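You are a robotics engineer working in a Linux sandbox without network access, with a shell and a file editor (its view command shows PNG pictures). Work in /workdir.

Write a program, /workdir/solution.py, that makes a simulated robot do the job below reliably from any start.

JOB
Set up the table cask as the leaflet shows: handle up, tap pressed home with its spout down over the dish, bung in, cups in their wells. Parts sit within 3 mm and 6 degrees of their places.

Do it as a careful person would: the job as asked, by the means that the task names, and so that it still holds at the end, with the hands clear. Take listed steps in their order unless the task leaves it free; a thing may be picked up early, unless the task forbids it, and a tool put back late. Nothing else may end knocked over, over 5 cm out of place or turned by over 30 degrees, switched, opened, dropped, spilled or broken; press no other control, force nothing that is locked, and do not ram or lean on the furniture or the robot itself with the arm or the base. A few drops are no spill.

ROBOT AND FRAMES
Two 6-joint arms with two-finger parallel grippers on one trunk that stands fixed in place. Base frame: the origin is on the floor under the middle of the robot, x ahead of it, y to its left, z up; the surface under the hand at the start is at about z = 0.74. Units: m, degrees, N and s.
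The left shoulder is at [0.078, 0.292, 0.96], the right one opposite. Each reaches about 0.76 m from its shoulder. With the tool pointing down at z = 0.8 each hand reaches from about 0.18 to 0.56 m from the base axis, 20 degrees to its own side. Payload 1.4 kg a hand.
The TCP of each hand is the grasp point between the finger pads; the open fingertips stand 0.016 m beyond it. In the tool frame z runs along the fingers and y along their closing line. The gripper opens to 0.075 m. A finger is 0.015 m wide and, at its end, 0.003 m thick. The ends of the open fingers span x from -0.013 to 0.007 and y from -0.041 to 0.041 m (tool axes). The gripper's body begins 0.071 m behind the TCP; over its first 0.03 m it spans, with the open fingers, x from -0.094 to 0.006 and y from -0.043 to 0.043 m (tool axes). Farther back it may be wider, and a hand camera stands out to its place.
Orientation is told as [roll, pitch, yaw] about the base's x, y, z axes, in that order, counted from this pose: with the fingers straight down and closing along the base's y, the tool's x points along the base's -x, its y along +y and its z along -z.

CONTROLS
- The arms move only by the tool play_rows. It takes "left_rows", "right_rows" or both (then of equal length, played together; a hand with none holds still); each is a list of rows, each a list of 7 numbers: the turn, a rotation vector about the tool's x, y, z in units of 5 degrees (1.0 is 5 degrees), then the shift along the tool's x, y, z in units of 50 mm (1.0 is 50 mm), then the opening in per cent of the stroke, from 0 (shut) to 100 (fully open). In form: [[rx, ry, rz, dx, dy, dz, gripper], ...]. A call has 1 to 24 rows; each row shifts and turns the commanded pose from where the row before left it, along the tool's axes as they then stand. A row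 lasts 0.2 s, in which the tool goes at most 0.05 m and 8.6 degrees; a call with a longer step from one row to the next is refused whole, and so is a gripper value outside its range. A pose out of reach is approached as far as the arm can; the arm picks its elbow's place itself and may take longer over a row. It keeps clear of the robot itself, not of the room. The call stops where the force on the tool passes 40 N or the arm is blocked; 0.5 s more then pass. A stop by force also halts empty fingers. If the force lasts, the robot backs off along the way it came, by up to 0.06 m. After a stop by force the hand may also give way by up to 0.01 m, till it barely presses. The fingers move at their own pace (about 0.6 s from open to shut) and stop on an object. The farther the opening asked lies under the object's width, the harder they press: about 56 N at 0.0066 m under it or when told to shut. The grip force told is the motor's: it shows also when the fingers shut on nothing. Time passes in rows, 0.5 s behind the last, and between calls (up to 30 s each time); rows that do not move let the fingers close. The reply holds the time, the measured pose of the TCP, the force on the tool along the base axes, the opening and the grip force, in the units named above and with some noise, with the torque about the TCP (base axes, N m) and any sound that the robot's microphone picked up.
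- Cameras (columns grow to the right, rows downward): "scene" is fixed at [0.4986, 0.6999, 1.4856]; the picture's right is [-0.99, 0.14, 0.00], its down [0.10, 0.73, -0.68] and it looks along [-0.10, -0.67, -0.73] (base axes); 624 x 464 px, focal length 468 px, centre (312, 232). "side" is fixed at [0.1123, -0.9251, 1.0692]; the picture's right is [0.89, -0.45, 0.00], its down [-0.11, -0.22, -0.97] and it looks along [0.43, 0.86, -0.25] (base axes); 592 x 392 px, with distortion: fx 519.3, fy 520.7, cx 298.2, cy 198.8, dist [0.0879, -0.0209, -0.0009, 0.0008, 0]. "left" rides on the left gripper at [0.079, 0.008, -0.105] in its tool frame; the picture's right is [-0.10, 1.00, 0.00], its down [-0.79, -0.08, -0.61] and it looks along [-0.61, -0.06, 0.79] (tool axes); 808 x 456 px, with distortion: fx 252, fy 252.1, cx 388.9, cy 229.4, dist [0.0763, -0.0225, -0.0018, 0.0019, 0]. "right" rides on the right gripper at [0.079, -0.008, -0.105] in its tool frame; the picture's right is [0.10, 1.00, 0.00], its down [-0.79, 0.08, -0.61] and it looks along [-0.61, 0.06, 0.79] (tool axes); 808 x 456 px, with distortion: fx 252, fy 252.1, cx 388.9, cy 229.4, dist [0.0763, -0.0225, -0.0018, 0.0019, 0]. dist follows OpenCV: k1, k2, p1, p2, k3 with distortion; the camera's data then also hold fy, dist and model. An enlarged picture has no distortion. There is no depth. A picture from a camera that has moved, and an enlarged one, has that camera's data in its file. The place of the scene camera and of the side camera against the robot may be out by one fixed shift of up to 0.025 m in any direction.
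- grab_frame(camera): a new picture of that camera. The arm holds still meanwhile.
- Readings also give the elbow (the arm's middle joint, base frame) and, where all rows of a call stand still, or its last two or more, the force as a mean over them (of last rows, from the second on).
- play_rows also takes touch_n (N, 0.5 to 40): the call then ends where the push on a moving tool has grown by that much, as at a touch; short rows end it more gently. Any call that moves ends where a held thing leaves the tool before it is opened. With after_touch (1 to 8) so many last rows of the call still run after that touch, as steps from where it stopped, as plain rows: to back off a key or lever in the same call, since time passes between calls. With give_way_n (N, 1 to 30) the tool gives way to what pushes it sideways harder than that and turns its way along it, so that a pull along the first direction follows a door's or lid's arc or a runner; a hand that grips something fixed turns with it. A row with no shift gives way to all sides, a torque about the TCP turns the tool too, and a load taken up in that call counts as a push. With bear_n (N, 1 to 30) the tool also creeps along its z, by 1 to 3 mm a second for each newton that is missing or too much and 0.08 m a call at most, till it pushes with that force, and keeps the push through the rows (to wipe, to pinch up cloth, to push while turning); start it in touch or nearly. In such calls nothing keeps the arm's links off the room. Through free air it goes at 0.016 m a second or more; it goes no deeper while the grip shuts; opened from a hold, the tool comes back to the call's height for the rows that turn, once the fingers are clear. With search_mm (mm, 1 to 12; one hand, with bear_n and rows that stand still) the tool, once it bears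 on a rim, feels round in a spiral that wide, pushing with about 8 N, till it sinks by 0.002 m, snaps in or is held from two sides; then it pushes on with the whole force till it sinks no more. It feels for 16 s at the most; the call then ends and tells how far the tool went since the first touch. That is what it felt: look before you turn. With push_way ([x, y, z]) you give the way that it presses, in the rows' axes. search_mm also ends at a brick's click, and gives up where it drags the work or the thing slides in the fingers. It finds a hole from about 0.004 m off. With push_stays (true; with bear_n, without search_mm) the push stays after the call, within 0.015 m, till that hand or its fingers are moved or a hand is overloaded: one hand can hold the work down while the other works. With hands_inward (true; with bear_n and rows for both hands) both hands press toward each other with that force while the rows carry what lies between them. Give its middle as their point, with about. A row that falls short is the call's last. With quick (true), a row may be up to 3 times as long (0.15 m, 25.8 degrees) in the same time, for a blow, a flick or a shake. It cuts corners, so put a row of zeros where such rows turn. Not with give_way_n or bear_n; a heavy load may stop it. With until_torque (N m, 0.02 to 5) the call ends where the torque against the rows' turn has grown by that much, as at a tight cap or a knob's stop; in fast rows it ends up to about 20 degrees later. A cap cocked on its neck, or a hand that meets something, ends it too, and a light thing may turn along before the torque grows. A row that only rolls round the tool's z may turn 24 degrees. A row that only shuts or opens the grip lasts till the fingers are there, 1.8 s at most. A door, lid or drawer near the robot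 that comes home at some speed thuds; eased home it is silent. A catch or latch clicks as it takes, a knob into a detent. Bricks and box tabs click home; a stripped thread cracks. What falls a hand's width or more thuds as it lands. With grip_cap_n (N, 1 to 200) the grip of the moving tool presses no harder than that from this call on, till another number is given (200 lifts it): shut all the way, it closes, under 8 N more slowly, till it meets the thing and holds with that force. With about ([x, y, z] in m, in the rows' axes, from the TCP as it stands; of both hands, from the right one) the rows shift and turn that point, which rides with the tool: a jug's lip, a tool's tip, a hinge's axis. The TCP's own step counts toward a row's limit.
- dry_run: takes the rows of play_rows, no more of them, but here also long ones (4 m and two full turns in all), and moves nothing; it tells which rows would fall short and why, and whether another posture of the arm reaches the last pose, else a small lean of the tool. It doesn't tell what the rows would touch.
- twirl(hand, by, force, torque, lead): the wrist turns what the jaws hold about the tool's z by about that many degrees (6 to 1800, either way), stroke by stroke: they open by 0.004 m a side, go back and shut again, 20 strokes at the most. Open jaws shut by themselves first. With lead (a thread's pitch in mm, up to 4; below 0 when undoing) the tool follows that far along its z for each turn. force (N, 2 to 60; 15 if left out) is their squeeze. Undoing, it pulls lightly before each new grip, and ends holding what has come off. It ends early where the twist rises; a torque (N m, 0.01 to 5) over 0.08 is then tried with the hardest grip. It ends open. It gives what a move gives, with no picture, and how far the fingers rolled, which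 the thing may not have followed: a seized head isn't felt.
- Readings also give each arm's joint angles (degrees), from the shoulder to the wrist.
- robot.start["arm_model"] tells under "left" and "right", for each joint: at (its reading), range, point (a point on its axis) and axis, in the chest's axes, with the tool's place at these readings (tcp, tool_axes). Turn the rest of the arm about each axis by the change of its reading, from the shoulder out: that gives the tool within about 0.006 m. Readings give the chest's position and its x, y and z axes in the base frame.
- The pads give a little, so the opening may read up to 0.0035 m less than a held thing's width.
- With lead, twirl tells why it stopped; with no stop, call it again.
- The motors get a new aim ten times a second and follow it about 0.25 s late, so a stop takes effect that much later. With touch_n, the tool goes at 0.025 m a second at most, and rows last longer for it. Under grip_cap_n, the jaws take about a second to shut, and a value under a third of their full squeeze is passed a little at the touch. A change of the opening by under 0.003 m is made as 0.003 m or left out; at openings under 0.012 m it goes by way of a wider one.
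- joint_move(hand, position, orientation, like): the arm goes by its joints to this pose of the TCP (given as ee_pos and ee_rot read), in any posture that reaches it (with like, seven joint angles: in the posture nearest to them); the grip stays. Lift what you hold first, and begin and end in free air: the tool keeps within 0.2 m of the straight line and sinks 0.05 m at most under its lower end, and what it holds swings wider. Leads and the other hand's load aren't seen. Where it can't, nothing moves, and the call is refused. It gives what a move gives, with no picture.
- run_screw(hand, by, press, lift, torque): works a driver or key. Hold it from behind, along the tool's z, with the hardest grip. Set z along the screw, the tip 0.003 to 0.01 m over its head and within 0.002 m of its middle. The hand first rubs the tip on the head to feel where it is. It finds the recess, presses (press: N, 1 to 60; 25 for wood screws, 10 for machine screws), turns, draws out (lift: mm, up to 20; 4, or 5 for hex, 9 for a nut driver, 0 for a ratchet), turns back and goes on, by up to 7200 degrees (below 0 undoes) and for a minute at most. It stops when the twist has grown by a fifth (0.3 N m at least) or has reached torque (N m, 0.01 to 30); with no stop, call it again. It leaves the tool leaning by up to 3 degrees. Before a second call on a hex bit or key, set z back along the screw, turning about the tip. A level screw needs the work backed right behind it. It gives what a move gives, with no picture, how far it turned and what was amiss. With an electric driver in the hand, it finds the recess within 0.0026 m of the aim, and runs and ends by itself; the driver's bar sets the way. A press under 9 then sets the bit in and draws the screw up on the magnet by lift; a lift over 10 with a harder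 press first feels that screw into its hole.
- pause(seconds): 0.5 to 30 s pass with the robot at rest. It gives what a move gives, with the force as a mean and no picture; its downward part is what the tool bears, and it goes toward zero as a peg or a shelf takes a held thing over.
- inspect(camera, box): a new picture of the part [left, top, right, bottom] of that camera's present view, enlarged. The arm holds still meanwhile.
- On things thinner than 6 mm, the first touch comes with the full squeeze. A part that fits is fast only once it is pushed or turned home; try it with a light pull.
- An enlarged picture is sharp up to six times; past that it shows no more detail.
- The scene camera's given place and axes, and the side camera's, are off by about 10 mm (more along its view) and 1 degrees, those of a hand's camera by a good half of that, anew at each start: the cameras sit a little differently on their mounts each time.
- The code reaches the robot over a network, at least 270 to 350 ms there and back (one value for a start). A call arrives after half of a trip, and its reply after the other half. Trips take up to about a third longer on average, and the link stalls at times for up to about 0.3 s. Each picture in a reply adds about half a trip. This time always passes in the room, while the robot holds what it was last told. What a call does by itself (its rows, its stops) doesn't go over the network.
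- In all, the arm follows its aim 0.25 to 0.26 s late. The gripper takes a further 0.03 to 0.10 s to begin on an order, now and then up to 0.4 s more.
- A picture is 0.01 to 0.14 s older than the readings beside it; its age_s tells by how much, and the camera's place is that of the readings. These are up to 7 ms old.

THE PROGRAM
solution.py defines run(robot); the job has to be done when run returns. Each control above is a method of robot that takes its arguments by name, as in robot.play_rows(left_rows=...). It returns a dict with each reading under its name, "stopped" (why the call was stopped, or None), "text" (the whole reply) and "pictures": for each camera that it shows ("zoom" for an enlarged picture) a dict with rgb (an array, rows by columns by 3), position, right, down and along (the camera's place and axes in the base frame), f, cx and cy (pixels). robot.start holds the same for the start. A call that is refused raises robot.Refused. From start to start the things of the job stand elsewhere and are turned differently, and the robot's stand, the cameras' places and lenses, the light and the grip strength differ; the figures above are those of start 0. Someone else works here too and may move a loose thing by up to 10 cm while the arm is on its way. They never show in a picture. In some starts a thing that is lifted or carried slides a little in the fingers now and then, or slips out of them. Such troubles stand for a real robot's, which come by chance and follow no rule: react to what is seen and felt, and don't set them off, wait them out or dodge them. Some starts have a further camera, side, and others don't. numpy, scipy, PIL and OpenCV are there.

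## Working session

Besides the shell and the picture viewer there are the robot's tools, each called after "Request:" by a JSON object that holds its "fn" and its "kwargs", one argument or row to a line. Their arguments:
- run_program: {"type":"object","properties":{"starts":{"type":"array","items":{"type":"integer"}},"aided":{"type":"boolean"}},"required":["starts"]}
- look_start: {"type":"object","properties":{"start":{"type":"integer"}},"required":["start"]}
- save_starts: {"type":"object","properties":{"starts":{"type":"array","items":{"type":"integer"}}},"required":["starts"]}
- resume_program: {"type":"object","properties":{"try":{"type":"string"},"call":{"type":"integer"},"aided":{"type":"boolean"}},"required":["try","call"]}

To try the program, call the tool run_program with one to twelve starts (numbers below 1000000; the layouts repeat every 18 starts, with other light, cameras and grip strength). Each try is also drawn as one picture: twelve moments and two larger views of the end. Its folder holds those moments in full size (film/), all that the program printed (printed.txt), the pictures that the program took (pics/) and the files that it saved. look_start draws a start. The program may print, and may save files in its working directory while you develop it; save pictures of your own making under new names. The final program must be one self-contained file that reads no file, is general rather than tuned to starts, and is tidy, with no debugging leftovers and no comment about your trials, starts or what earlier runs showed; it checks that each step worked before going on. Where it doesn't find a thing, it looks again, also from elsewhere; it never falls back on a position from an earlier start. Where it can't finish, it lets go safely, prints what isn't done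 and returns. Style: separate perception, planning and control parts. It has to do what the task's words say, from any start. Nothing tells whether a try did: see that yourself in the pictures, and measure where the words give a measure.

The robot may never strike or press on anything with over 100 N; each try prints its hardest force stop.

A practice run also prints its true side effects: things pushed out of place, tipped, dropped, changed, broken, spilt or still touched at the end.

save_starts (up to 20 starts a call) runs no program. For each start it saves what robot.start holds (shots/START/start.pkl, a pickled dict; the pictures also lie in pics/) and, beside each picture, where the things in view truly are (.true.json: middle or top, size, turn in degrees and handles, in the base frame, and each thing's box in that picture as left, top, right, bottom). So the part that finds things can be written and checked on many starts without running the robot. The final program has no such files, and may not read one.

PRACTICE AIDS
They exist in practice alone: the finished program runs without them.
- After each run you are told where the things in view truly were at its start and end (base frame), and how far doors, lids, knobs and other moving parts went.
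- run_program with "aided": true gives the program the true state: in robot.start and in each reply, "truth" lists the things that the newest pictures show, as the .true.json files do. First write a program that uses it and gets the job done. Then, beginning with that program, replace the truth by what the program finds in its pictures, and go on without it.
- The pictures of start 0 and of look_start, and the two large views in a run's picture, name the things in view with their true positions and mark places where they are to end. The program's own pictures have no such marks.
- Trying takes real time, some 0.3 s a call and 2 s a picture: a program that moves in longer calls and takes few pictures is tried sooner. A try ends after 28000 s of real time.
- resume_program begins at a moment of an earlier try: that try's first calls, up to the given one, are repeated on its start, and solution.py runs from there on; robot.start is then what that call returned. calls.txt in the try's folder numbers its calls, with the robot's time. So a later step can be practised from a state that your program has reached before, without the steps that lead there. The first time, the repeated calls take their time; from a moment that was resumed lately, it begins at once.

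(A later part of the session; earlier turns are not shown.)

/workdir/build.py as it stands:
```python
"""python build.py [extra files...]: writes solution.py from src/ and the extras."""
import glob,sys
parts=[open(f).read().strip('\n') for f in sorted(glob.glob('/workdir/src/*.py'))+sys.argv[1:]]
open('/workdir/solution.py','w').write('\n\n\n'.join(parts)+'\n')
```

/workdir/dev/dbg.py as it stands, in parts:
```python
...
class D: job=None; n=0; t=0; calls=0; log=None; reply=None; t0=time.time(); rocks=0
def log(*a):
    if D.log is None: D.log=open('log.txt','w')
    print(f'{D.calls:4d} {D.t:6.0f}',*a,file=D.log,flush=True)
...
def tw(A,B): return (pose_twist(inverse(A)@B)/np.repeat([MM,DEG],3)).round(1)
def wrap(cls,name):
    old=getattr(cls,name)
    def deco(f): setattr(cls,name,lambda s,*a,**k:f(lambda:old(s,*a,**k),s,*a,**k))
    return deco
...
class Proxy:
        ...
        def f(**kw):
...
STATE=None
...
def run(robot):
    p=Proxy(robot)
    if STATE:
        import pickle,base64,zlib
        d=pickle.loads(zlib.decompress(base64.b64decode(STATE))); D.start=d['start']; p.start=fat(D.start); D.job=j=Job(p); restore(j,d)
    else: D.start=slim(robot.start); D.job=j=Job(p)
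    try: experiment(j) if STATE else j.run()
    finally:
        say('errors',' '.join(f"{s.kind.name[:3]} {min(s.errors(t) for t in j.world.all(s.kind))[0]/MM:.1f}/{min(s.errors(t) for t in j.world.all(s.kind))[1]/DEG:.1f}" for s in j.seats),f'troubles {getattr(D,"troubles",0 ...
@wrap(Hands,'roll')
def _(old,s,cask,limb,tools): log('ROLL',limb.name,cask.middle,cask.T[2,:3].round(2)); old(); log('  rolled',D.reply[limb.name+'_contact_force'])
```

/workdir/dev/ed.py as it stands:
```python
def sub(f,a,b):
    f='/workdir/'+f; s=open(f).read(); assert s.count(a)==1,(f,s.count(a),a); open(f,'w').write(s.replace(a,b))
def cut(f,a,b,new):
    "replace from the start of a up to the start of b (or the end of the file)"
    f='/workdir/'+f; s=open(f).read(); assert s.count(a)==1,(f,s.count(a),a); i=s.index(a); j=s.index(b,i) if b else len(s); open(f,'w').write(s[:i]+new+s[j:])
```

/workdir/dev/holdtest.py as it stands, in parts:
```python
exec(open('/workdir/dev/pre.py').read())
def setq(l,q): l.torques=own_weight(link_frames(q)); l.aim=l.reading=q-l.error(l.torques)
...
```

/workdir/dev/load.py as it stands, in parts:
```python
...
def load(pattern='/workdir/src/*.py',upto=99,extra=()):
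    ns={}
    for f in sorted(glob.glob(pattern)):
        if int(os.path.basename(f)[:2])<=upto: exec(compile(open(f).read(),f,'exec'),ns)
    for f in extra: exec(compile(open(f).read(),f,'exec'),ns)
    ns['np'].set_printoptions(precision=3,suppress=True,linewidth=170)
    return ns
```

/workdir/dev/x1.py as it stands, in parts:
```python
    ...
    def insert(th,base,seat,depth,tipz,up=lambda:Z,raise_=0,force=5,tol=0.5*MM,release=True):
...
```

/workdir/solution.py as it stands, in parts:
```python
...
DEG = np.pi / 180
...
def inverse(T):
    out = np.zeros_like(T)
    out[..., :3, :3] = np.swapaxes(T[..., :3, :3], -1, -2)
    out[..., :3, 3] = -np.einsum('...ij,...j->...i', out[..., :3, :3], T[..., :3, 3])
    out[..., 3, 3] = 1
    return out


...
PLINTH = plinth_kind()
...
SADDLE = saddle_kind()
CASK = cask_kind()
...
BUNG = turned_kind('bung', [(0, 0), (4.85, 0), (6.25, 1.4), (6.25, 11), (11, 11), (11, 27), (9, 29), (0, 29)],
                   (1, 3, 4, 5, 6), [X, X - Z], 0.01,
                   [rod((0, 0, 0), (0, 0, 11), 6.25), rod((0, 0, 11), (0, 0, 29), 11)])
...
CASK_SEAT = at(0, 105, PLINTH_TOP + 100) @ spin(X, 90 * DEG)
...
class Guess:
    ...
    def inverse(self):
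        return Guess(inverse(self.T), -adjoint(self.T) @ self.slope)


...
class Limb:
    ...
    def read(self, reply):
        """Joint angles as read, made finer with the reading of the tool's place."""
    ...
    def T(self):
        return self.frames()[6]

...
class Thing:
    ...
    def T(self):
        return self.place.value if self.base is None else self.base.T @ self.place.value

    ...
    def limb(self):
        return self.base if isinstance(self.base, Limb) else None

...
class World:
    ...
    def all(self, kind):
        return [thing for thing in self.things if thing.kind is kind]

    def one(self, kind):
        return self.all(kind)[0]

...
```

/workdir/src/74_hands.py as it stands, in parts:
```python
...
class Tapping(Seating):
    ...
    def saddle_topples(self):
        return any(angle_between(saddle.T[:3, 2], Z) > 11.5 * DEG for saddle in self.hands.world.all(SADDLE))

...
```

```bash
cd /workdir; cat > dev/resume.py <<'E'
"""python dev/resume.py RUN:DUMP... [extra.py]: builds solution.py to go on from those dumps (chosen by robot time)."""
import sys,pickle,base64,zlib,subprocess
states={}
for a in [a for a in sys.argv[1:] if ':' in a]:
    run,name=a.split(':'); d=pickle.load(open(f'/workdir/runs/{run}/{name}.pkl','rb'))
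    t=[float(l.split()[1]) for l in open(f'/workdir/runs/{run}/calls.txt') if l.split()[0]==str(d['calls'])][0]
    states[t]=base64.b64encode(zlib.compress(pickle.dumps(d))).decode(); print('resume',run,'call',d['calls'],'t',t)
open('/tmp/state.py','w').write('STATE=%r\n'%states)
subprocess.run(['python','/workdir/build.py','/workdir/dev/dbg.py','/tmp/state.py']+[a for a in sys.argv[1:] if ':' not in a])
E
python - <<'E'
import sys; sys.path.insert(0,'/workdir/dev')
from ed import sub
sub('/workdir/dev/dbg.py',"base64.b64decode(STATE)","base64.b64decode(STATE[min(STATE,key=lambda t:abs(t-robot.start['t']))])")
sub('/workdir/dev/dbg.py',"@wrap(Hands,'roll')","""@wrap(Tapping,'let_go')
def _(old,s):
    w=s.hands.world; f=lambda:[round(float(np.arcsin((inverse(w.one(PLINTH).T)@t.T)[1,2])/DEG),1) for t in w.all(SADDLE)]
    if s.saddle_topples(): log('  DRAW BACK',f())
    old()
@wrap(Hands,'check_cradle')
def _(old,s):
    old(); w=s.world; log('    cradle',tw(w.one(PLINTH).T@CASK_SEAT,w.one(CASK).T),[round(float(np.arcsin((inverse(w.one(PLINTH).T)@t.T)[1,2])/DEG),1) for t in w.all(SADDLE)])
@wrap(Hands,'roll')""")
E
cat > /tmp/weak.py <<'E'
@wrap(Planner,'hold')
def _(old,s,limb,tap):
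    return None if limb.name=='left' and not getattr(D,'pushes',0)>5 and D.calls<700+100 and D.t<2000 and not D.job.world.one(BUNG).base else old()
E
python dev/resume.py 037_start85:w0643 037_start84:w0720 /tmp/weak.py
```

```text
resume 037_start85 call 643 t 1534.3
resume 037_start84 call 720 t 1645.5
Traceback (most recent call last):
  File "<stdin>", line 3, in <module>
  File "/workdir/dev/ed.py", line 2, in sub
    f='/workdir/'+f; s=open(f).read(); assert s.count(a)==1,(f,s.count(a),a); open(f,'w').write(s.replace(a,b))
                       ~~~~^^^
FileNotFoundError: [Errno 2] No such file or directory: '/workdir//workdir/dev/dbg.py'
```

Request:
{"fn": "resume_program", "kwargs": {
  "try": "037_start85",
  "call": 643,
  "aided": true
}}

```text
start 85: the program crashed; ended at 1534 s after 0 calls; force stops 0; side effects: none; picture: runs/038_start85/film.png
truly, at the start (base frame, m): cask plinth middle [0.503, 0.014, 0.752], turned -94.0 degrees; cask saddle middle [0.545, 0.23, 0.789], turned -90.0 degrees; cask saddle middle [0.605, 0.23, 0.789], turned -90.0 degrees; table cask middle [0.486, -0.217, 0.816], turned 95.0 degrees; wooden bung middle [0.301, 0.183, 0.754], turned -6.0 degrees; drip dish middle [0.532, 0.389, 0.751], turned -158.0 degrees; tasting cup middle [0.358, -0.349, 0.763], turned -92.0 degrees; tasting cup middle [0.452, -0.359, 0.763], turned 91.0 degrees; tasting cup middle [0.517, -0.383, 0.763], turned 2.0 degrees; tasting cup middle [0.312, -0.133, 0.763], turned -166.0 degrees; brass tap middle [0.302, -0.005, 0.749], turned -85.0 degrees; tap block middle [0.45, 0.23, 0.75], turned -90.0 degrees; saddle rack middle [0.575, 0.23, 0.748], turned -90.0 degrees
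truly, at the end (base frame, m): cask plinth middle [0.503, 0.014, 0.752], turned -94.0 degrees; cask saddle middle [0.58, 0.009, 0.796], turned -94.0 degrees; cask saddle middle [0.497, 0.015, 0.796], turned -94.0 degrees; table cask middle [0.532, 0.013, 0.883], turned -94.0 degrees; wooden bung middle [0.301, 0.183, 0.754], turned -6.0 degrees; drip dish middle [0.43, 0.019, 0.764], turned 146.0 degrees; tasting cup middle [0.358, -0.349, 0.763], turned -92.0 degrees; tasting cup middle [0.452, -0.359, 0.763], turned 91.0 degrees; tasting cup middle [0.517, -0.383, 0.763], turned 2.0 degrees; tasting cup middle [0.312, -0.133, 0.763], turned -166.0 degrees; brass tap middle [0.204, 0.465, 0.756], turned 157.0 degrees
Traceback (most recent call last):
  File "solution.py", line 3728, in run
    d=pickle.loads(zlib.decompress(base64.b64decode(STATE))); D.start=d['start']; p.start=fat(D.start); D.job=j=Job(p); restore(j,d)
                                   ~~~~~~~~~~~~~~~~^^^^^^^
TypeError: argument should be a bytes-like object or ASCII string, not 'dict'
```

Request:
{"fn": "resume_program", "kwargs": {
  "try": "037_start84",
  "call": 720,
  "aided": true
}}

```text
start 84: the program crashed; ended at 1646 s after 0 calls; force stops 0; side effects: cask cup2 is still touched; picture: runs/039_start84/film.png
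truly, at the start (base frame, m): cask plinth middle [0.517, 0.091, 0.752], turned -97.0 degrees; cask saddle middle [0.551, 0.355, 0.789], turned -112.0 degrees; cask saddle middle [0.607, 0.333, 0.789], turned -112.0 degrees; table cask middle [0.459, -0.173, 0.816], turned 6.0 degrees; wooden bung middle [0.284, 0.245, 0.754], turned 22.0 degrees; drip dish middle [0.615, 0.504, 0.751], turned -64.0 degrees; tasting cup middle [0.345, -0.115, 0.763], turned -47.0 degrees; tasting cup middle [0.357, -0.241, 0.763], turned -95.0 degrees; tasting cup middle [0.628, -0.283, 0.763], turned 40.0 degrees; tasting cup middle [0.508, -0.32, 0.763], turned -77.0 degrees; brass tap middle [0.452, 0.467, 0.749], turned -112.0 degrees; tap block middle [0.45, 0.33, 0.75], turned -90.0 degrees
truly, at the end (base frame, m): cask plinth middle [0.517, 0.091, 0.752], turned -97.0 degrees; cask saddle middle [0.594, 0.082, 0.796], turned 83.0 degrees; cask saddle middle [0.51, 0.093, 0.796], turned 83.0 degrees; table cask middle [0.545, 0.088, 0.883], turned -97.0 degrees; wooden bung middle [0.588, 0.083, 0.93], turned 76.0 degrees; drip dish middle [0.444, 0.101, 0.764], turned 80.0 degrees; tasting cup middle [0.578, 0.183, 0.776], turned -28.0 degrees; tasting cup middle [0.357, -0.241, 0.763], turned -95.0 degrees; tasting cup middle [0.555, -0.01, 0.837], turned 75.0 degrees; tasting cup middle [0.508, -0.32, 0.763], turned -77.0 degrees; brass tap middle [0.455, 0.1, 0.843], turned -97.0 degrees; leaflet middle [0.766, 0.236, 0.873], turned -90.0 degrees; saddle rack middle [0.578, 0.344, 0.748], turned -112.0 degrees; tap block middle [0.45, 0.33, 0.75], turned -90.0 degrees
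truly, parts that move: sixth cream game bead slides from 0 (shut) to 228 (open) mm: 0 at the start, 0 to 0 on the way, 0 at the end; sixth red game bead slides from 0 (shut) to 228 (open) mm: 0 at the start, 0 to 0 on the way, 0 at the end; fifth red game bead slides from 0 (shut) to 228 (open) mm: 0 at the start, 0 to 0 on the way, 0 at the end; fifth cream game bead slides from 0 (shut) to 228 (open) mm: 0 at the start, 0 to 0 on the way, 0 at the end; fourth red game bead slides from 0 (shut) to 228 (open) mm: 0 at the start, 0 to 0 on the way, 0 at the end
Traceback (most recent call last):
  File "solution.py", line 3728, in run
    d=pickle.loads(zlib.decompress(base64.b64decode(STATE))); D.start=d['start']; p.start=fat(D.start); D.job=j=Job(p); restore(j,d)
                                   ~~~~~~~~~~~~~~~~^^^^^^^
TypeError: argument should be a bytes-like object or ASCII string, not 'dict'
```

```bash
cd /workdir; python - <<'E'
import sys; sys.path.insert(0,'/workdir/dev')
from ed import sub
s=open('dev/dbg.py').read()
if 'STATE[min' not in s:
    sub('dev/dbg.py',"base64.b64decode(STATE)","base64.b64decode(STATE[min(STATE,key=lambda t:abs(t-robot.start['t']))])")
if 'DRAW BACK' not in s:
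    sub('dev/dbg.py',"@wrap(Hands,'roll')","""@wrap(Tapping,'let_go')
def _(old,s):
    w=s.hands.world; f=lambda:[round(float(np.arcsin((inverse(w.one(PLINTH).T)@t.T)[1,2])/DEG),1) for t in w.all(SADDLE)]
    if s.saddle_topples(): log('  DRAW BACK',f())
    old()
@wrap(Hands,'check_cradle')
def _(old,s):
    old(); w=s.world; log('    cradle',tw(w.one(PLINTH).T@CASK_SEAT,w.one(CASK).T),[round(float(np.arcsin((inverse(w.one(PLINTH).T)@t.T)[1,2])/DEG),1) for t in w.all(SADDLE)])
@wrap(Hands,'roll')""")
E
python dev/resume.py 037_start85:w0643 037_start84:w0720 /tmp/weak.py; grep -c "STATE\[min\|DRAW BACK" solution.py; cd /tmp && OMP_NUM_THREADS=1 python -c "
import runpy; ns=runpy.run_path('/workdir/solution.py'); print(list(ns['STATE']), ns['Tapping'].let_go)"
```

```text
resume 037_start85 call 643 t 1534.3
resume 037_start84 call 720 t 1645.5
2
[1534.3, 1645.5] <function wrap.<locals>.deco.<locals>.<lambda> at 0x7f49912d23e0>
```

```bash
cd /workdir; ls; tail -5 solution.py; wc solution.py; cat dev/lg.sh
```

```text
build.py
dev
mont.py
pics
runs
shots
solution.py
src
src_029
src_033
src_034
src_035
start0


@wrap(Planner,'hold')
def _(old,s,limb,tap):
    return None if limb.name=='left' and not getattr(D,'pushes',0)>5 and D.calls<700+100 and D.t<2000 and not D.job.world.one(BUNG).base else old()
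  3750  20974 712704 solution.py
#!/bin/bash
# lg.sh RUN [from-pattern] : condensed log
grep -v "mark 0" /workdir/runs/$1/log.txt | sed 's/np.float64//g; s/array//g; s/; the commanded pose is now the measured one//; s/  */ /g' | awk -v p="${2:-.}" '$0~p{f=1} f' | cut -c1-${W:-190}
```

Request:
{"fn": "resume_program", "kwargs": {
  "try": "037_start85",
  "call": 643,
  "aided": true
}}

```text
start 85: the program ran to its end; ended at 2925 s after 582 calls; force stops 0; side effects: none; picture: runs/040_start85/film.png
truly, at the start (base frame, m): cask plinth middle [0.503, 0.014, 0.752], turned -94.0 degrees; cask saddle middle [0.545, 0.23, 0.789], turned -90.0 degrees; cask saddle middle [0.605, 0.23, 0.789], turned -90.0 degrees; table cask middle [0.486, -0.217, 0.816], turned 95.0 degrees; wooden bung middle [0.301, 0.183, 0.754], turned -6.0 degrees; drip dish middle [0.532, 0.389, 0.751], turned -158.0 degrees; tasting cup middle [0.358, -0.349, 0.763], turned -92.0 degrees; tasting cup middle [0.452, -0.359, 0.763], turned 91.0 degrees; tasting cup middle [0.517, -0.383, 0.763], turned 2.0 degrees; tasting cup middle [0.312, -0.133, 0.763], turned -166.0 degrees; brass tap middle [0.302, -0.005, 0.749], turned -85.0 degrees; tap block middle [0.45, 0.23, 0.75], turned -90.0 degrees; saddle rack middle [0.575, 0.23, 0.748], turned -90.0 degrees
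truly, at the end (base frame, m): cask plinth middle [0.503, 0.014, 0.752], turned -94.0 degrees; cask saddle middle [0.58, 0.009, 0.796], turned -94.0 degrees; cask saddle middle [0.496, 0.014, 0.796], turned -93.0 degrees; table cask middle [0.532, 0.012, 0.883], turned -94.0 degrees; wooden bung middle [0.576, 0.009, 0.93], turned -39.0 degrees; drip dish middle [0.43, 0.02, 0.764], turned 146.0 degrees; tasting cup middle [0.469, 0.114, 0.776], turned -30.0 degrees; tasting cup middle [0.547, -0.088, 0.776], turned 175.0 degrees; tasting cup middle [0.456, -0.081, 0.776], turned 45.0 degrees; tasting cup middle [0.559, 0.109, 0.776], turned -141.0 degrees; brass tap middle [0.441, 0.018, 0.843], turned -94.0 degrees
884 tap True at 31 N drift 11
The cask is set up.
1225 errors sad 0.4/0.4 sad 0.4/0.3 dis 0.5/0.4 cas 0.4/0.2 tap 0.3/0.2 bun 0.3/0.1 cup 0.4/0.0 cup 0.3/0.2 cup 0.4/0.1 cup 0.4/0.1 troubles 2 t 2925 real 1560
```

```bash
cd /workdir; W=170 dev/lg.sh 040_start85 | head -150
```

```text
 643 0 FILL tap [0.458 0.024 0.845]
 643 0 plan ('left', 'AA', (50.9), 18, ([-0., -9., 34.]), ([-0. , 1. , 0.2])) 13s
 652 1580 settle left [0.6 1.8 3.2] -> [-4.4 -2. -1.4]
 653 1585 settle left [-4.4 -2. -1.4] -> [ 2. -1.3 2.1]
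 654 1590 settle left [ 2. -1.3 2.1] -> [-3.2 -2.9 -1. ]
 662 1606 picked 17.7 16.8 [-0.9 -0.2 0.2 -0.5 -0.3 -0.8]
 662 1606 plan ('left', 'AA', (47.4), 19, ([-0., -9., 33.]), ([0. , 1. , 0.2])) 1s
 666 1618 put down tap air [ 1.1 -3.5 -3.6 0.8 -0.3 -0.9]
 666 1618 plan ('right', 'A', (39.5), 4, ([-10., 30., 28.]), ([ 0.2, -1. , -0. ])) 1s
 677 1647 settle right [ 0.4 -2.3 -1.2] -> [0. 2.8 2.6]
 678 1652 settle right [-0.6 2. 3.1] -> [-0.6 -3.5 -0.5]
 689 1680 picked 4.7 4.0 [-0.9 -0.3 -0.8 -0.8 -0.9 0.1]
 689 1680 plan ('left', 'AA', (50.3), 18, ([-0., -8., 31.]), ([-0. , 0.9, 0.5])) 14s
 709 1739 picked 17.5 17.0 [-0.4 0.1 1.8 -0.7 -1. -0.1]
 709 1739 plan ('right', 'A', (40.7), 4, ([-0., 30., 28.]), ([ 0., -1., -0.])) 1s
 729 1782 picked 6.1 5.5 [ 0.3 -0.2 0.5 -0.7 -0.2 0.6]
 729 1782 plan ('right', 'A', (40.1), 8, ([-0., 29., 28.]), ([ 0., -1., -0.])) 1s
 734 1794 put down tap air [-0.9 -1. -1.6 -0.1 -0.4 0.7]
 734 1794 plan ('left', '', (31.6), 18, ([-0., -3., 42.]), ([ 0. , -0.2, -1. ])) 1s
 757 1844 picked 17.8 16.6 [ 2. 0.2 1.4 -0. 0.7 1.8]
 757 1844 plan ('left', '', (23.1), 19, ([-0., -5., 41.]), ([-0. , -0.2, -1. ])) 0s
 771 1884 settle right [-6. -1.7 -1.5] -> [-4. -3.7 -2.6]
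 772 1890 settle right [-4. -3.7 -2.6] -> [ 0.1 0.3 -0.2]
 784 1912 track tap main 0.86 ['scene', 'side', 'left'] [-0.5 2.4 1. 7.3 -0.6 5.1]
 784 1912 TROUBLE the tap has slid in the fingers @ ['run', 'approach', 'check_grip']
 791 1924 FILL tap [0.458 0.023 0.845]
 791 1924 plan ('left', '', (22.8), 19, ([-0., -3., 41.]), ([-0. , -0.3, -1. ])) 1s
 814 1973 track tap main 0.87 ['scene', 'side', 'left'] [-0.5 -3.9 0.4 -7. 1.1 3.7]
 814 1973 TROUBLE the tap has slid in the fingers @ ['run', 'approach', 'check_grip']
 821 1985 FILL tap [0.458 0.023 0.845]
 821 1985 plan ('left', '', (22.9), 19, ([-1., -4., 41.]), ([-0. , -0.2, -1. ])) 1s
 854 2070 line_up J1 5 rocks 0.38 seen 0.27
 856 2076 helper right most 17 [ 0.1 1. -0.2] pusher 69
 860 2081 pushed [-0.3 0.3 3.8 0.1 -0.3 0. ] cask [-0.5 -0.6 1. -0.3 -0. 0.3] sad [0.1, -0.1]
 863 2089 pushed [ 0.1 0.3 1.4 -0.1 -0.3 0.3] cask [-0.2 -0.5 0.9 -0.4 -0.2 0.3] sad [0.1, 0.1]
 866 2096 pushed [ 0.2 0.2 1.4 -0.3 -0.1 0.2] cask [ 0.3 -0.2 0.1 -0.2 -0.2 0.2] sad [0.1, 0.2]
 869 2103 pushed [ 0.3 0.1 1.3 -0.5 0.2 -0.1] cask [ 0.3 0.3 -1.2 0.1 -0.4 0.2] sad [0.1, 0.3]
 872 2110 pushed [ 0.2 0.3 1.4 -0.6 -0. -0. ] cask [ 0.7 0.4 -1.7 0.3 -0.4 0. ] sad [2.7, 0.5]
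 875 2117 pushed [ 0.2 0.3 1.3 -0.8 -0.1 0.3] cask [ 1. 1. -3.8 0.6 -0.4 -0.1] sad [3.5, -1.3]
 878 2124 pushed [-0. 0.1 1.3 -1.3 0.2 -0. ] cask [ 1.4 1.6 -6.2 1.2 -0.6 -0.1] sad [8.5, 1.7]
 881 2131 pushed [-0.1 0.3 1.2 -1.2 0.1 0. ] cask [ 1.9 2.4 -9.7 1.8 -0.8 -0.2] sad [9.3, -1.4]
 882 2138 SOUND heard: snap
 884 2138 pushed [ 0.1 -0.1 -0. 0.1 -0.4 0.2] cask [ 2.2 3. -11.7 2.4 -1.1 -0.3] sad [12.0, -0.8]
 884 2138 tap True at 31 N drift 11
 886 2146 DRAW BACK [12.0, -0.8]
 891 2158 TRUTH table cask [0.532 0.012 0.883] off [-13. -3. -0.]
 891 2158 TRUTH brass tap [0.441 0.018 0.843] off [-16. -6. 3.]
 894 2158 track cask main 0.94 ['scene', 'side', 'left', 'right'] [-2.5 -2.7 12.2 -2.4 1.4 0.2]
 895 2158 TRUTH brass tap [0.441 0.018 0.843] off [-3. -6. -1.]
 899 2158 cradle [-0.6 -0.2 0.4 -0. 0.3 -0.1] [0.0, -4.5]
 901 2158 => 0.3 mm 0.1 deg [-0. 0. 0.3 -0.1 0.1 -0. ]
 901 2158 FILL saddle [0.499 0.019 0.765]
 907 2178 plan ('left', '', (3.6), 16, ([ 0., 81., 87.]), ([-0. , -0.5, -0.9])) 2s
 924 2216 picked None 15.5 [-1.7 0.2 0.2 -0.2 0. 0.2]
 924 2216 plan ('left', '', (1.7), 18, ([-0., 82., 86.]), ([-0. , -0.5, -0.9])) 0s
 940 2268 line_up J2 8 rocks 0.29 seen 1.53
 945 2281 line_up J2 2 rocks 0.16 seen 0.55
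 952 2293 pushed [-0.8 0.3 0. 0.2 0.2 -0.2] 
 961 2301 cradle [-0.7 0. -0. 0.1 0.3 -0.2] [0.0, 0.0]
 964 2301 => 0.1 mm 0.3 deg [ 0. 0.1 0.1 0.1 -0.1 -179.7]
 964 2301 FILL bung [0.578 0.014 0.917]
 964 2301 plan ('right', '', (4.4), 22, ([ 8., -2., 28.]), ([-0.8, 0.2, -0.6])) 1s
 978 2352 settle right [-0.2 -5.1 0. ] -> [-0.9 -4.2 -0.4]
 979 2357 settle right [-0.9 -4.2 -0.4] -> [-4. -1.6 0.2]
 981 2368 settle right [-1.6 -1.6 -0.3] -> [-8.1 -0.1 1.9]
 989 2378 track bung main 0.74 ['scene', 'side', 'right'] [ 0.1 -2.1 -0.2 3.4 -0.8 0.1]
 989 2378 picked 21.1 20.4 [-8.6 -2.4 2.1 -2.2 -1.5 3. ]
 989 2378 plan ('right', '', (2.3), 22, ([ 2., 2., 33.]), ([-0.8, 0.1, -0.6])) 1s
1005 2430 line_up J2 7 rocks 0.29 seen 0.32
1011 2442 pushed [-0.5 0.5 1.4 -0. 0.7 0.2] 
1017 2453 pushed [ 0. 0.7 0.1 -0.1 0.1 0.2] 
1022 2462 => 0.2 mm 0.2 deg [ 0.3 0.5 -0.1 -0. 0.2 -41.8]
1022 2462 FILL cup [0.563 0.112 0.754]
1022 2462 plan ('left', '', (3.7), 43, ([ 3., -4., 39.]), ([-0.5, 0.7, -0.6])) 3s
1035 2507 settle left [-7.5 0.1 0.5] -> [-9.2 0.8 -0.3]
1036 2513 settle left [-9.2 0.8 -0.3] -> [-4.1 1.4 0.4]
1037 2518 settle left [-4.1 1.4 0.4] -> [-3.7 0.5 0.2]
1046 2534 picked 42.3 41.5 [ 0.7 -0. 1.7 0.1 -0.7 -0.3]
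1046 2534 plan ('left', '', (1.7), 44, ([ 2., -3., 37.]), ([-0.5, 0.7, -0.6])) 1s
1054 2560 line_up J2 1 rocks 0.36 seen 0.43
1059 2571 pushed [ 0.5 -1.1 0.3 -0.6 -0.7 0.3] 
1063 2579 => 0.5 mm 0.0 deg [ -0.9 -0.7 -0. -0. 0. -71.6]
1063 2579 FILL cup [ 0.549 -0.083 0.754]
1063 2579 plan ('right', '', (3.9), 43, ([-3., 4., 40.]), ([ 0.4, -0.6, -0.7])) 3s
1075 2617 settle right [-6.6 5.1 0.9] -> [ 0.3 1. -0.5]
1083 2628 picked 42.9 42.5 [-0. 0.2 -0.4 -0.5 -0. 0.7]
1083 2628 plan ('right', '', (1.8), 45, ([-3., 4., 40.]), ([ 0.4, -0.6, -0.7])) 1s
1094 2653 line_up J2 2 rocks 0.57 seen 0.60
1100 2664 pushed [-0.5 0.7 0.2 0.4 -0.1 -0.2] 
1105 2672 => 0.3 mm 0.2 deg [ 0.6 -0.1 0.1 -0.2 0.2 -162.2]
1105 2672 FILL cup [0.474 0.119 0.753]
1105 2672 plan ('right', '', (5.5), 43, ([ 3., -3., 39.]), ([-0.6, 0.5, -0.6])) 3s
1122 2705 picked 42.5 42.0 [ 1.6 0.1 -0.9 -0.6 -0.6 0.2]
1122 2705 plan ('right', '', (2.6), 44, ([ 5., -4., 38.]), ([-0.6, 0.5, -0.6])) 2s
1134 2739 line_up J2 3 rocks 0.86 seen 0.80
1141 2752 pushed [ 0.5 -0.6 0.2 -0.3 0.1 0.1] 
1146 2759 => 0.3 mm 0.1 deg [ -0.2 -0.8 0. 0. 0.1 -48. ]
1146 2759 FILL cup [ 0.459 -0.077 0.754]
1146 2759 plan ('right', '', (3.3), 43, ([ 4., -1., 40.]), ([-0.6, 0.2, -0.8])) 3s
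1156 2790 settle right [ 2.2 3. -1. ] -> [-0.7 7.7 -1.3]
1157 2796 settle right [-0.7 7.7 -1.3] -> [-0.7 1.9 -1.5]
1158 2801 settle right [-0.7 1.9 -1.5] -> [-2.9 -1.5 -1.5]
1159 2807 settle right [-2.9 -1.5 -1.5] -> [-5.9 4. -3.3]
1167 2817 picked 43.2 42.6 [-4.7 0.2 -2.9 -0.4 -0.7 0.8]
1167 2817 plan ('right', '', (1.5), 45, ([ 2., -1., 45.]), ([-0.6, 0.2, -0.8])) 2s
1178 2846 line_up J2 3 rocks 0.46 seen 0.60
1184 2858 pushed [ 0.8 -0.2 0.4 0. 0.1 -0. ] 
1189 2866 => 0.5 mm 0.1 deg [ 0.4 -0.5 0.4 0.1 0. -36. ]
1222 2892 track bung main 0.66 ['scene', 'side', 'left'] [ 0.1 0.2 -0.1 0.1 -0.1 -0. ]
1225 2925 errors sad 0.4/0.4 sad 0.4/0.3 dis 0.5/0.4 cas 0.4/0.2 tap 0.3/0.2 bun 0.3/0.1 cup 0.4/0.0 cup 0.3/0.2 cup 0.4/0.1 cup 0.4/0.1 troubles 2 t 2925 real 1560
```

Request:
{"fn": "resume_program", "kwargs": {
  "try": "037_start84",
  "call": 720,
  "aided": true
}}

```text
start 84: the program ran to its end; ended at 2036 s after 175 calls; force stops 0; side effects: none; picture: runs/041_start84/film.png
truly, at the start (base frame, m): cask plinth middle [0.517, 0.091, 0.752], turned -97.0 degrees; cask saddle middle [0.551, 0.355, 0.789], turned -112.0 degrees; cask saddle middle [0.607, 0.333, 0.789], turned -112.0 degrees; table cask middle [0.459, -0.173, 0.816], turned 6.0 degrees; wooden bung middle [0.284, 0.245, 0.754], turned 22.0 degrees; drip dish middle [0.615, 0.504, 0.751], turned -64.0 degrees; tasting cup middle [0.345, -0.115, 0.763], turned -47.0 degrees; tasting cup middle [0.357, -0.241, 0.763], turned -95.0 degrees; tasting cup middle [0.628, -0.283, 0.763], turned 40.0 degrees; tasting cup middle [0.508, -0.32, 0.763], turned -77.0 degrees; brass tap middle [0.452, 0.467, 0.749], turned -112.0 degrees; tap block middle [0.45, 0.33, 0.75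], turned -90.0 degrees
truly, at the end (base frame, m): cask plinth middle [0.517, 0.091, 0.752], turned -97.0 degrees; cask saddle middle [0.594, 0.082, 0.796], turned 83.0 degrees; cask saddle middle [0.51, 0.093, 0.796], turned 83.0 degrees; table cask middle [0.545, 0.088, 0.883], turned -97.0 degrees; wooden bung middle [0.589, 0.083, 0.93], turned 76.0 degrees; drip dish middle [0.444, 0.101, 0.764], turned 80.0 degrees; tasting cup middle [0.578, 0.183, 0.776], turned -28.0 degrees; tasting cup middle [0.489, 0.194, 0.776], turned -48.0 degrees; tasting cup middle [0.554, -0.013, 0.776], turned 62.0 degrees; tasting cup middle [0.465, -0.002, 0.776], turned -47.0 degrees; brass tap middle [0.455, 0.1, 0.843], turned -97.0 degrees
truly, parts that move: sixth red game bead slides from 0 (shut) to 228 (open) mm: 0 at the start, 0 to 0 on the way, 0 at the end; sixth cream game bead slides from 0 (shut) to 228 (open) mm: 0 at the start, 0 to 0 on the way, 0 at the end; fifth red game bead slides from 0 (shut) to 228 (open) mm: 0 at the start, 0 to 0 on the way, 0 at the end; fifth cream game bead slides from 0 (shut) to 228 (open) mm: 0 at the start, 0 to 0 on the way, 0 at the end; fourth red game bead slides from 0 (shut) to 228 (open) mm: 0 at the start, 0 to 0 on the way, 0 at the end
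The cask is set up.
895 errors sad 0.5/0.3 sad 0.5/0.0 dis 0.3/0.1 cas 0.9/0.1 tap 0.3/0.3 bun 0.1/0.2 cup 0.7/0.6 cup 0.3/0.2 cup 0.3/0.1 cup 0.3/0.2 troubles 1 t 2036 real 864
```

```bash
cd /workdir; W=170 dev/lg.sh 041_start84 | head -70
```

```text
 720 0 FILL cup [ 0.553 -0.012 0.752]
 720 0 plan None 229s
 732 1694 track cup main 0.92 ['scene', 'side', 'right'] [-0.5 3.2 -3.7 -8.5 0.6 0. ]
 732 1694 put down cup table [ 1. 3.1 -4.1 -9.1 0.8 -0.1]
 732 1694 TROUBLE no way to bring the cup @ ['attempt', 'fill', 'bring']
 732 1694 FILL cup [ 0.551 -0.012 0.752]
 732 1694 plan ('right', '', (3.7), 43, ([-1., 4., 39.]), ([ 0.2, -0.8, -0.6])) 2s
 751 1722 picked 41.4 41.0 [-0.9 -0.1 0.2 0.4 -0.1 -0.1]
 751 1722 plan ('right', '', (1.7), 43, ([-1., 4., 39.]), ([ 0.2, -0.8, -0.6])) 1s
 761 1744 line_up J2 2 rocks 0.73 seen 0.04
 767 1755 pushed [-0.8 0.7 0.2 0.5 0.6 -0.1] 
 772 1764 => 0.2 mm 0.2 deg [ 0.5 0. 0.1 -0. 0.2 -156.1]
 772 1764 FILL cup [0.487 0.193 0.753]
 772 1764 plan ('left', '', (4.1), 43, ([ 2., 4., 39.]), ([-0.4, -0.7, -0.6])) 3s
 793 1816 picked 42.5 41.8 [1.1 0. 0. 0.2 0.3 0.1]
 793 1816 plan ('left', '', (1.7), 44, ([ 3., 4., 38.]), ([-0.4, -0.7, -0.6])) 3s
 805 1870 line_up J2 3 rocks 0.88 seen 1.85
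 809 1878 line_up J2 1 rocks 0.74 seen 0.14
 815 1889 pushed [ 0.9 0.5 1.8 2.5 -2.8 -0.2] 
 820 1898 => 0.3 mm 0.1 deg [ -0.2 -0.6 0.1 0. -0.2 -162.2]
 820 1898 FILL cup [ 0.462 -0.002 0.753]
 820 1898 plan ('right', '', (3.4), 43, ([ 4., 3., 40.]), ([-0.5, -0.3, -0.8])) 4s
 840 1946 picked 42.5 42.1 [ 0.1 -0. -0.7 0.3 -0.1 -0.2]
 840 1946 plan ('right', '', (1.6), 44, ([ 4., 3., 41.]), ([-0.5, -0.3, -0.8])) 3s
 849 1965 line_up J2 1 rocks 0.74 seen 0.20
 855 1976 pushed [ 0. 0.5 0.5 0.1 0.4 -0. ] 
 860 1983 => 0.3 mm 0.2 deg [ 0.5 -0.2 0.2 0. 0.2 -84. ]
 893 2007 track bung main 0.74 ['scene', 'side', 'left'] [-0.2 -0. 0. 0.1 0. 0. ]
 895 2036 errors sad 0.5/0.3 sad 0.5/0.0 dis 0.3/0.1 cas 0.9/0.1 tap 0.3/0.3 bun 0.1/0.2 cup 0.7/0.6 cup 0.3/0.2 cup 0.3/0.1 cup 0.3/0.2 troubles 1 t 2036 real 864
```

View /workdir/runs/040_start85/film.png

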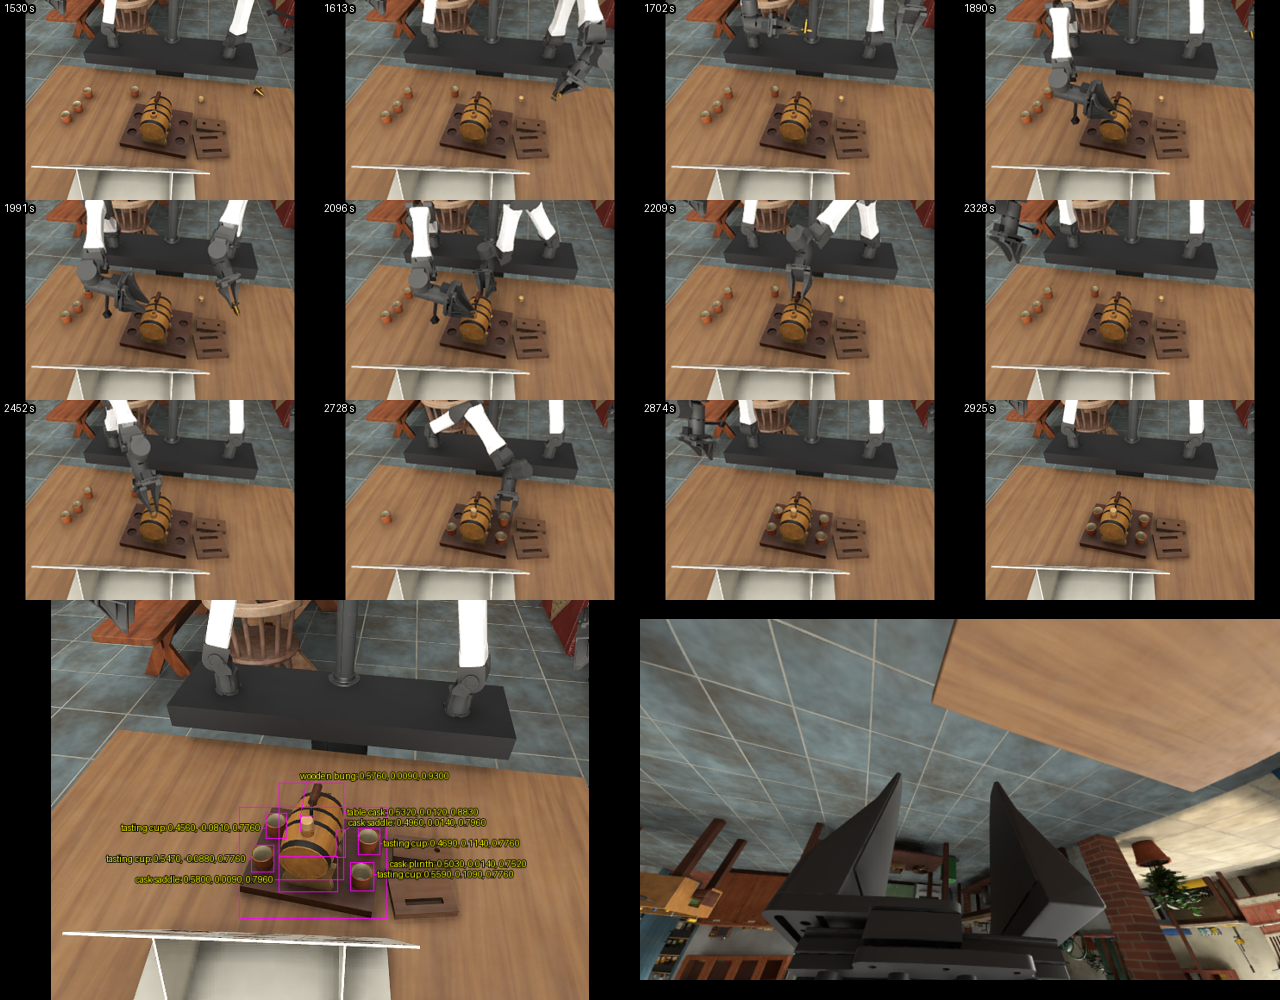

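```bash
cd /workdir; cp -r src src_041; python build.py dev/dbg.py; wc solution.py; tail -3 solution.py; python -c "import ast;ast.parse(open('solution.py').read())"
```

```text
  3742  20951 179120 solution.py
    old(); w=s.world; log('    cradle',tw(w.one(PLINTH).T@CASK_SEAT,w.one(CASK).T),[round(float(np.arcsin((inverse(w.one(PLINTH).T)@t.T)[1,2])/DEG),1) for t in w.all(SADDLE)])
@wrap(Hands,'roll')
def _(old,s,cask,limb,tools): log('ROLL',limb.name,cask.middle,cask.T[2,:3].round(2)); old(); log('  rolled',D.reply[limb.name+'_contact_force'])
```

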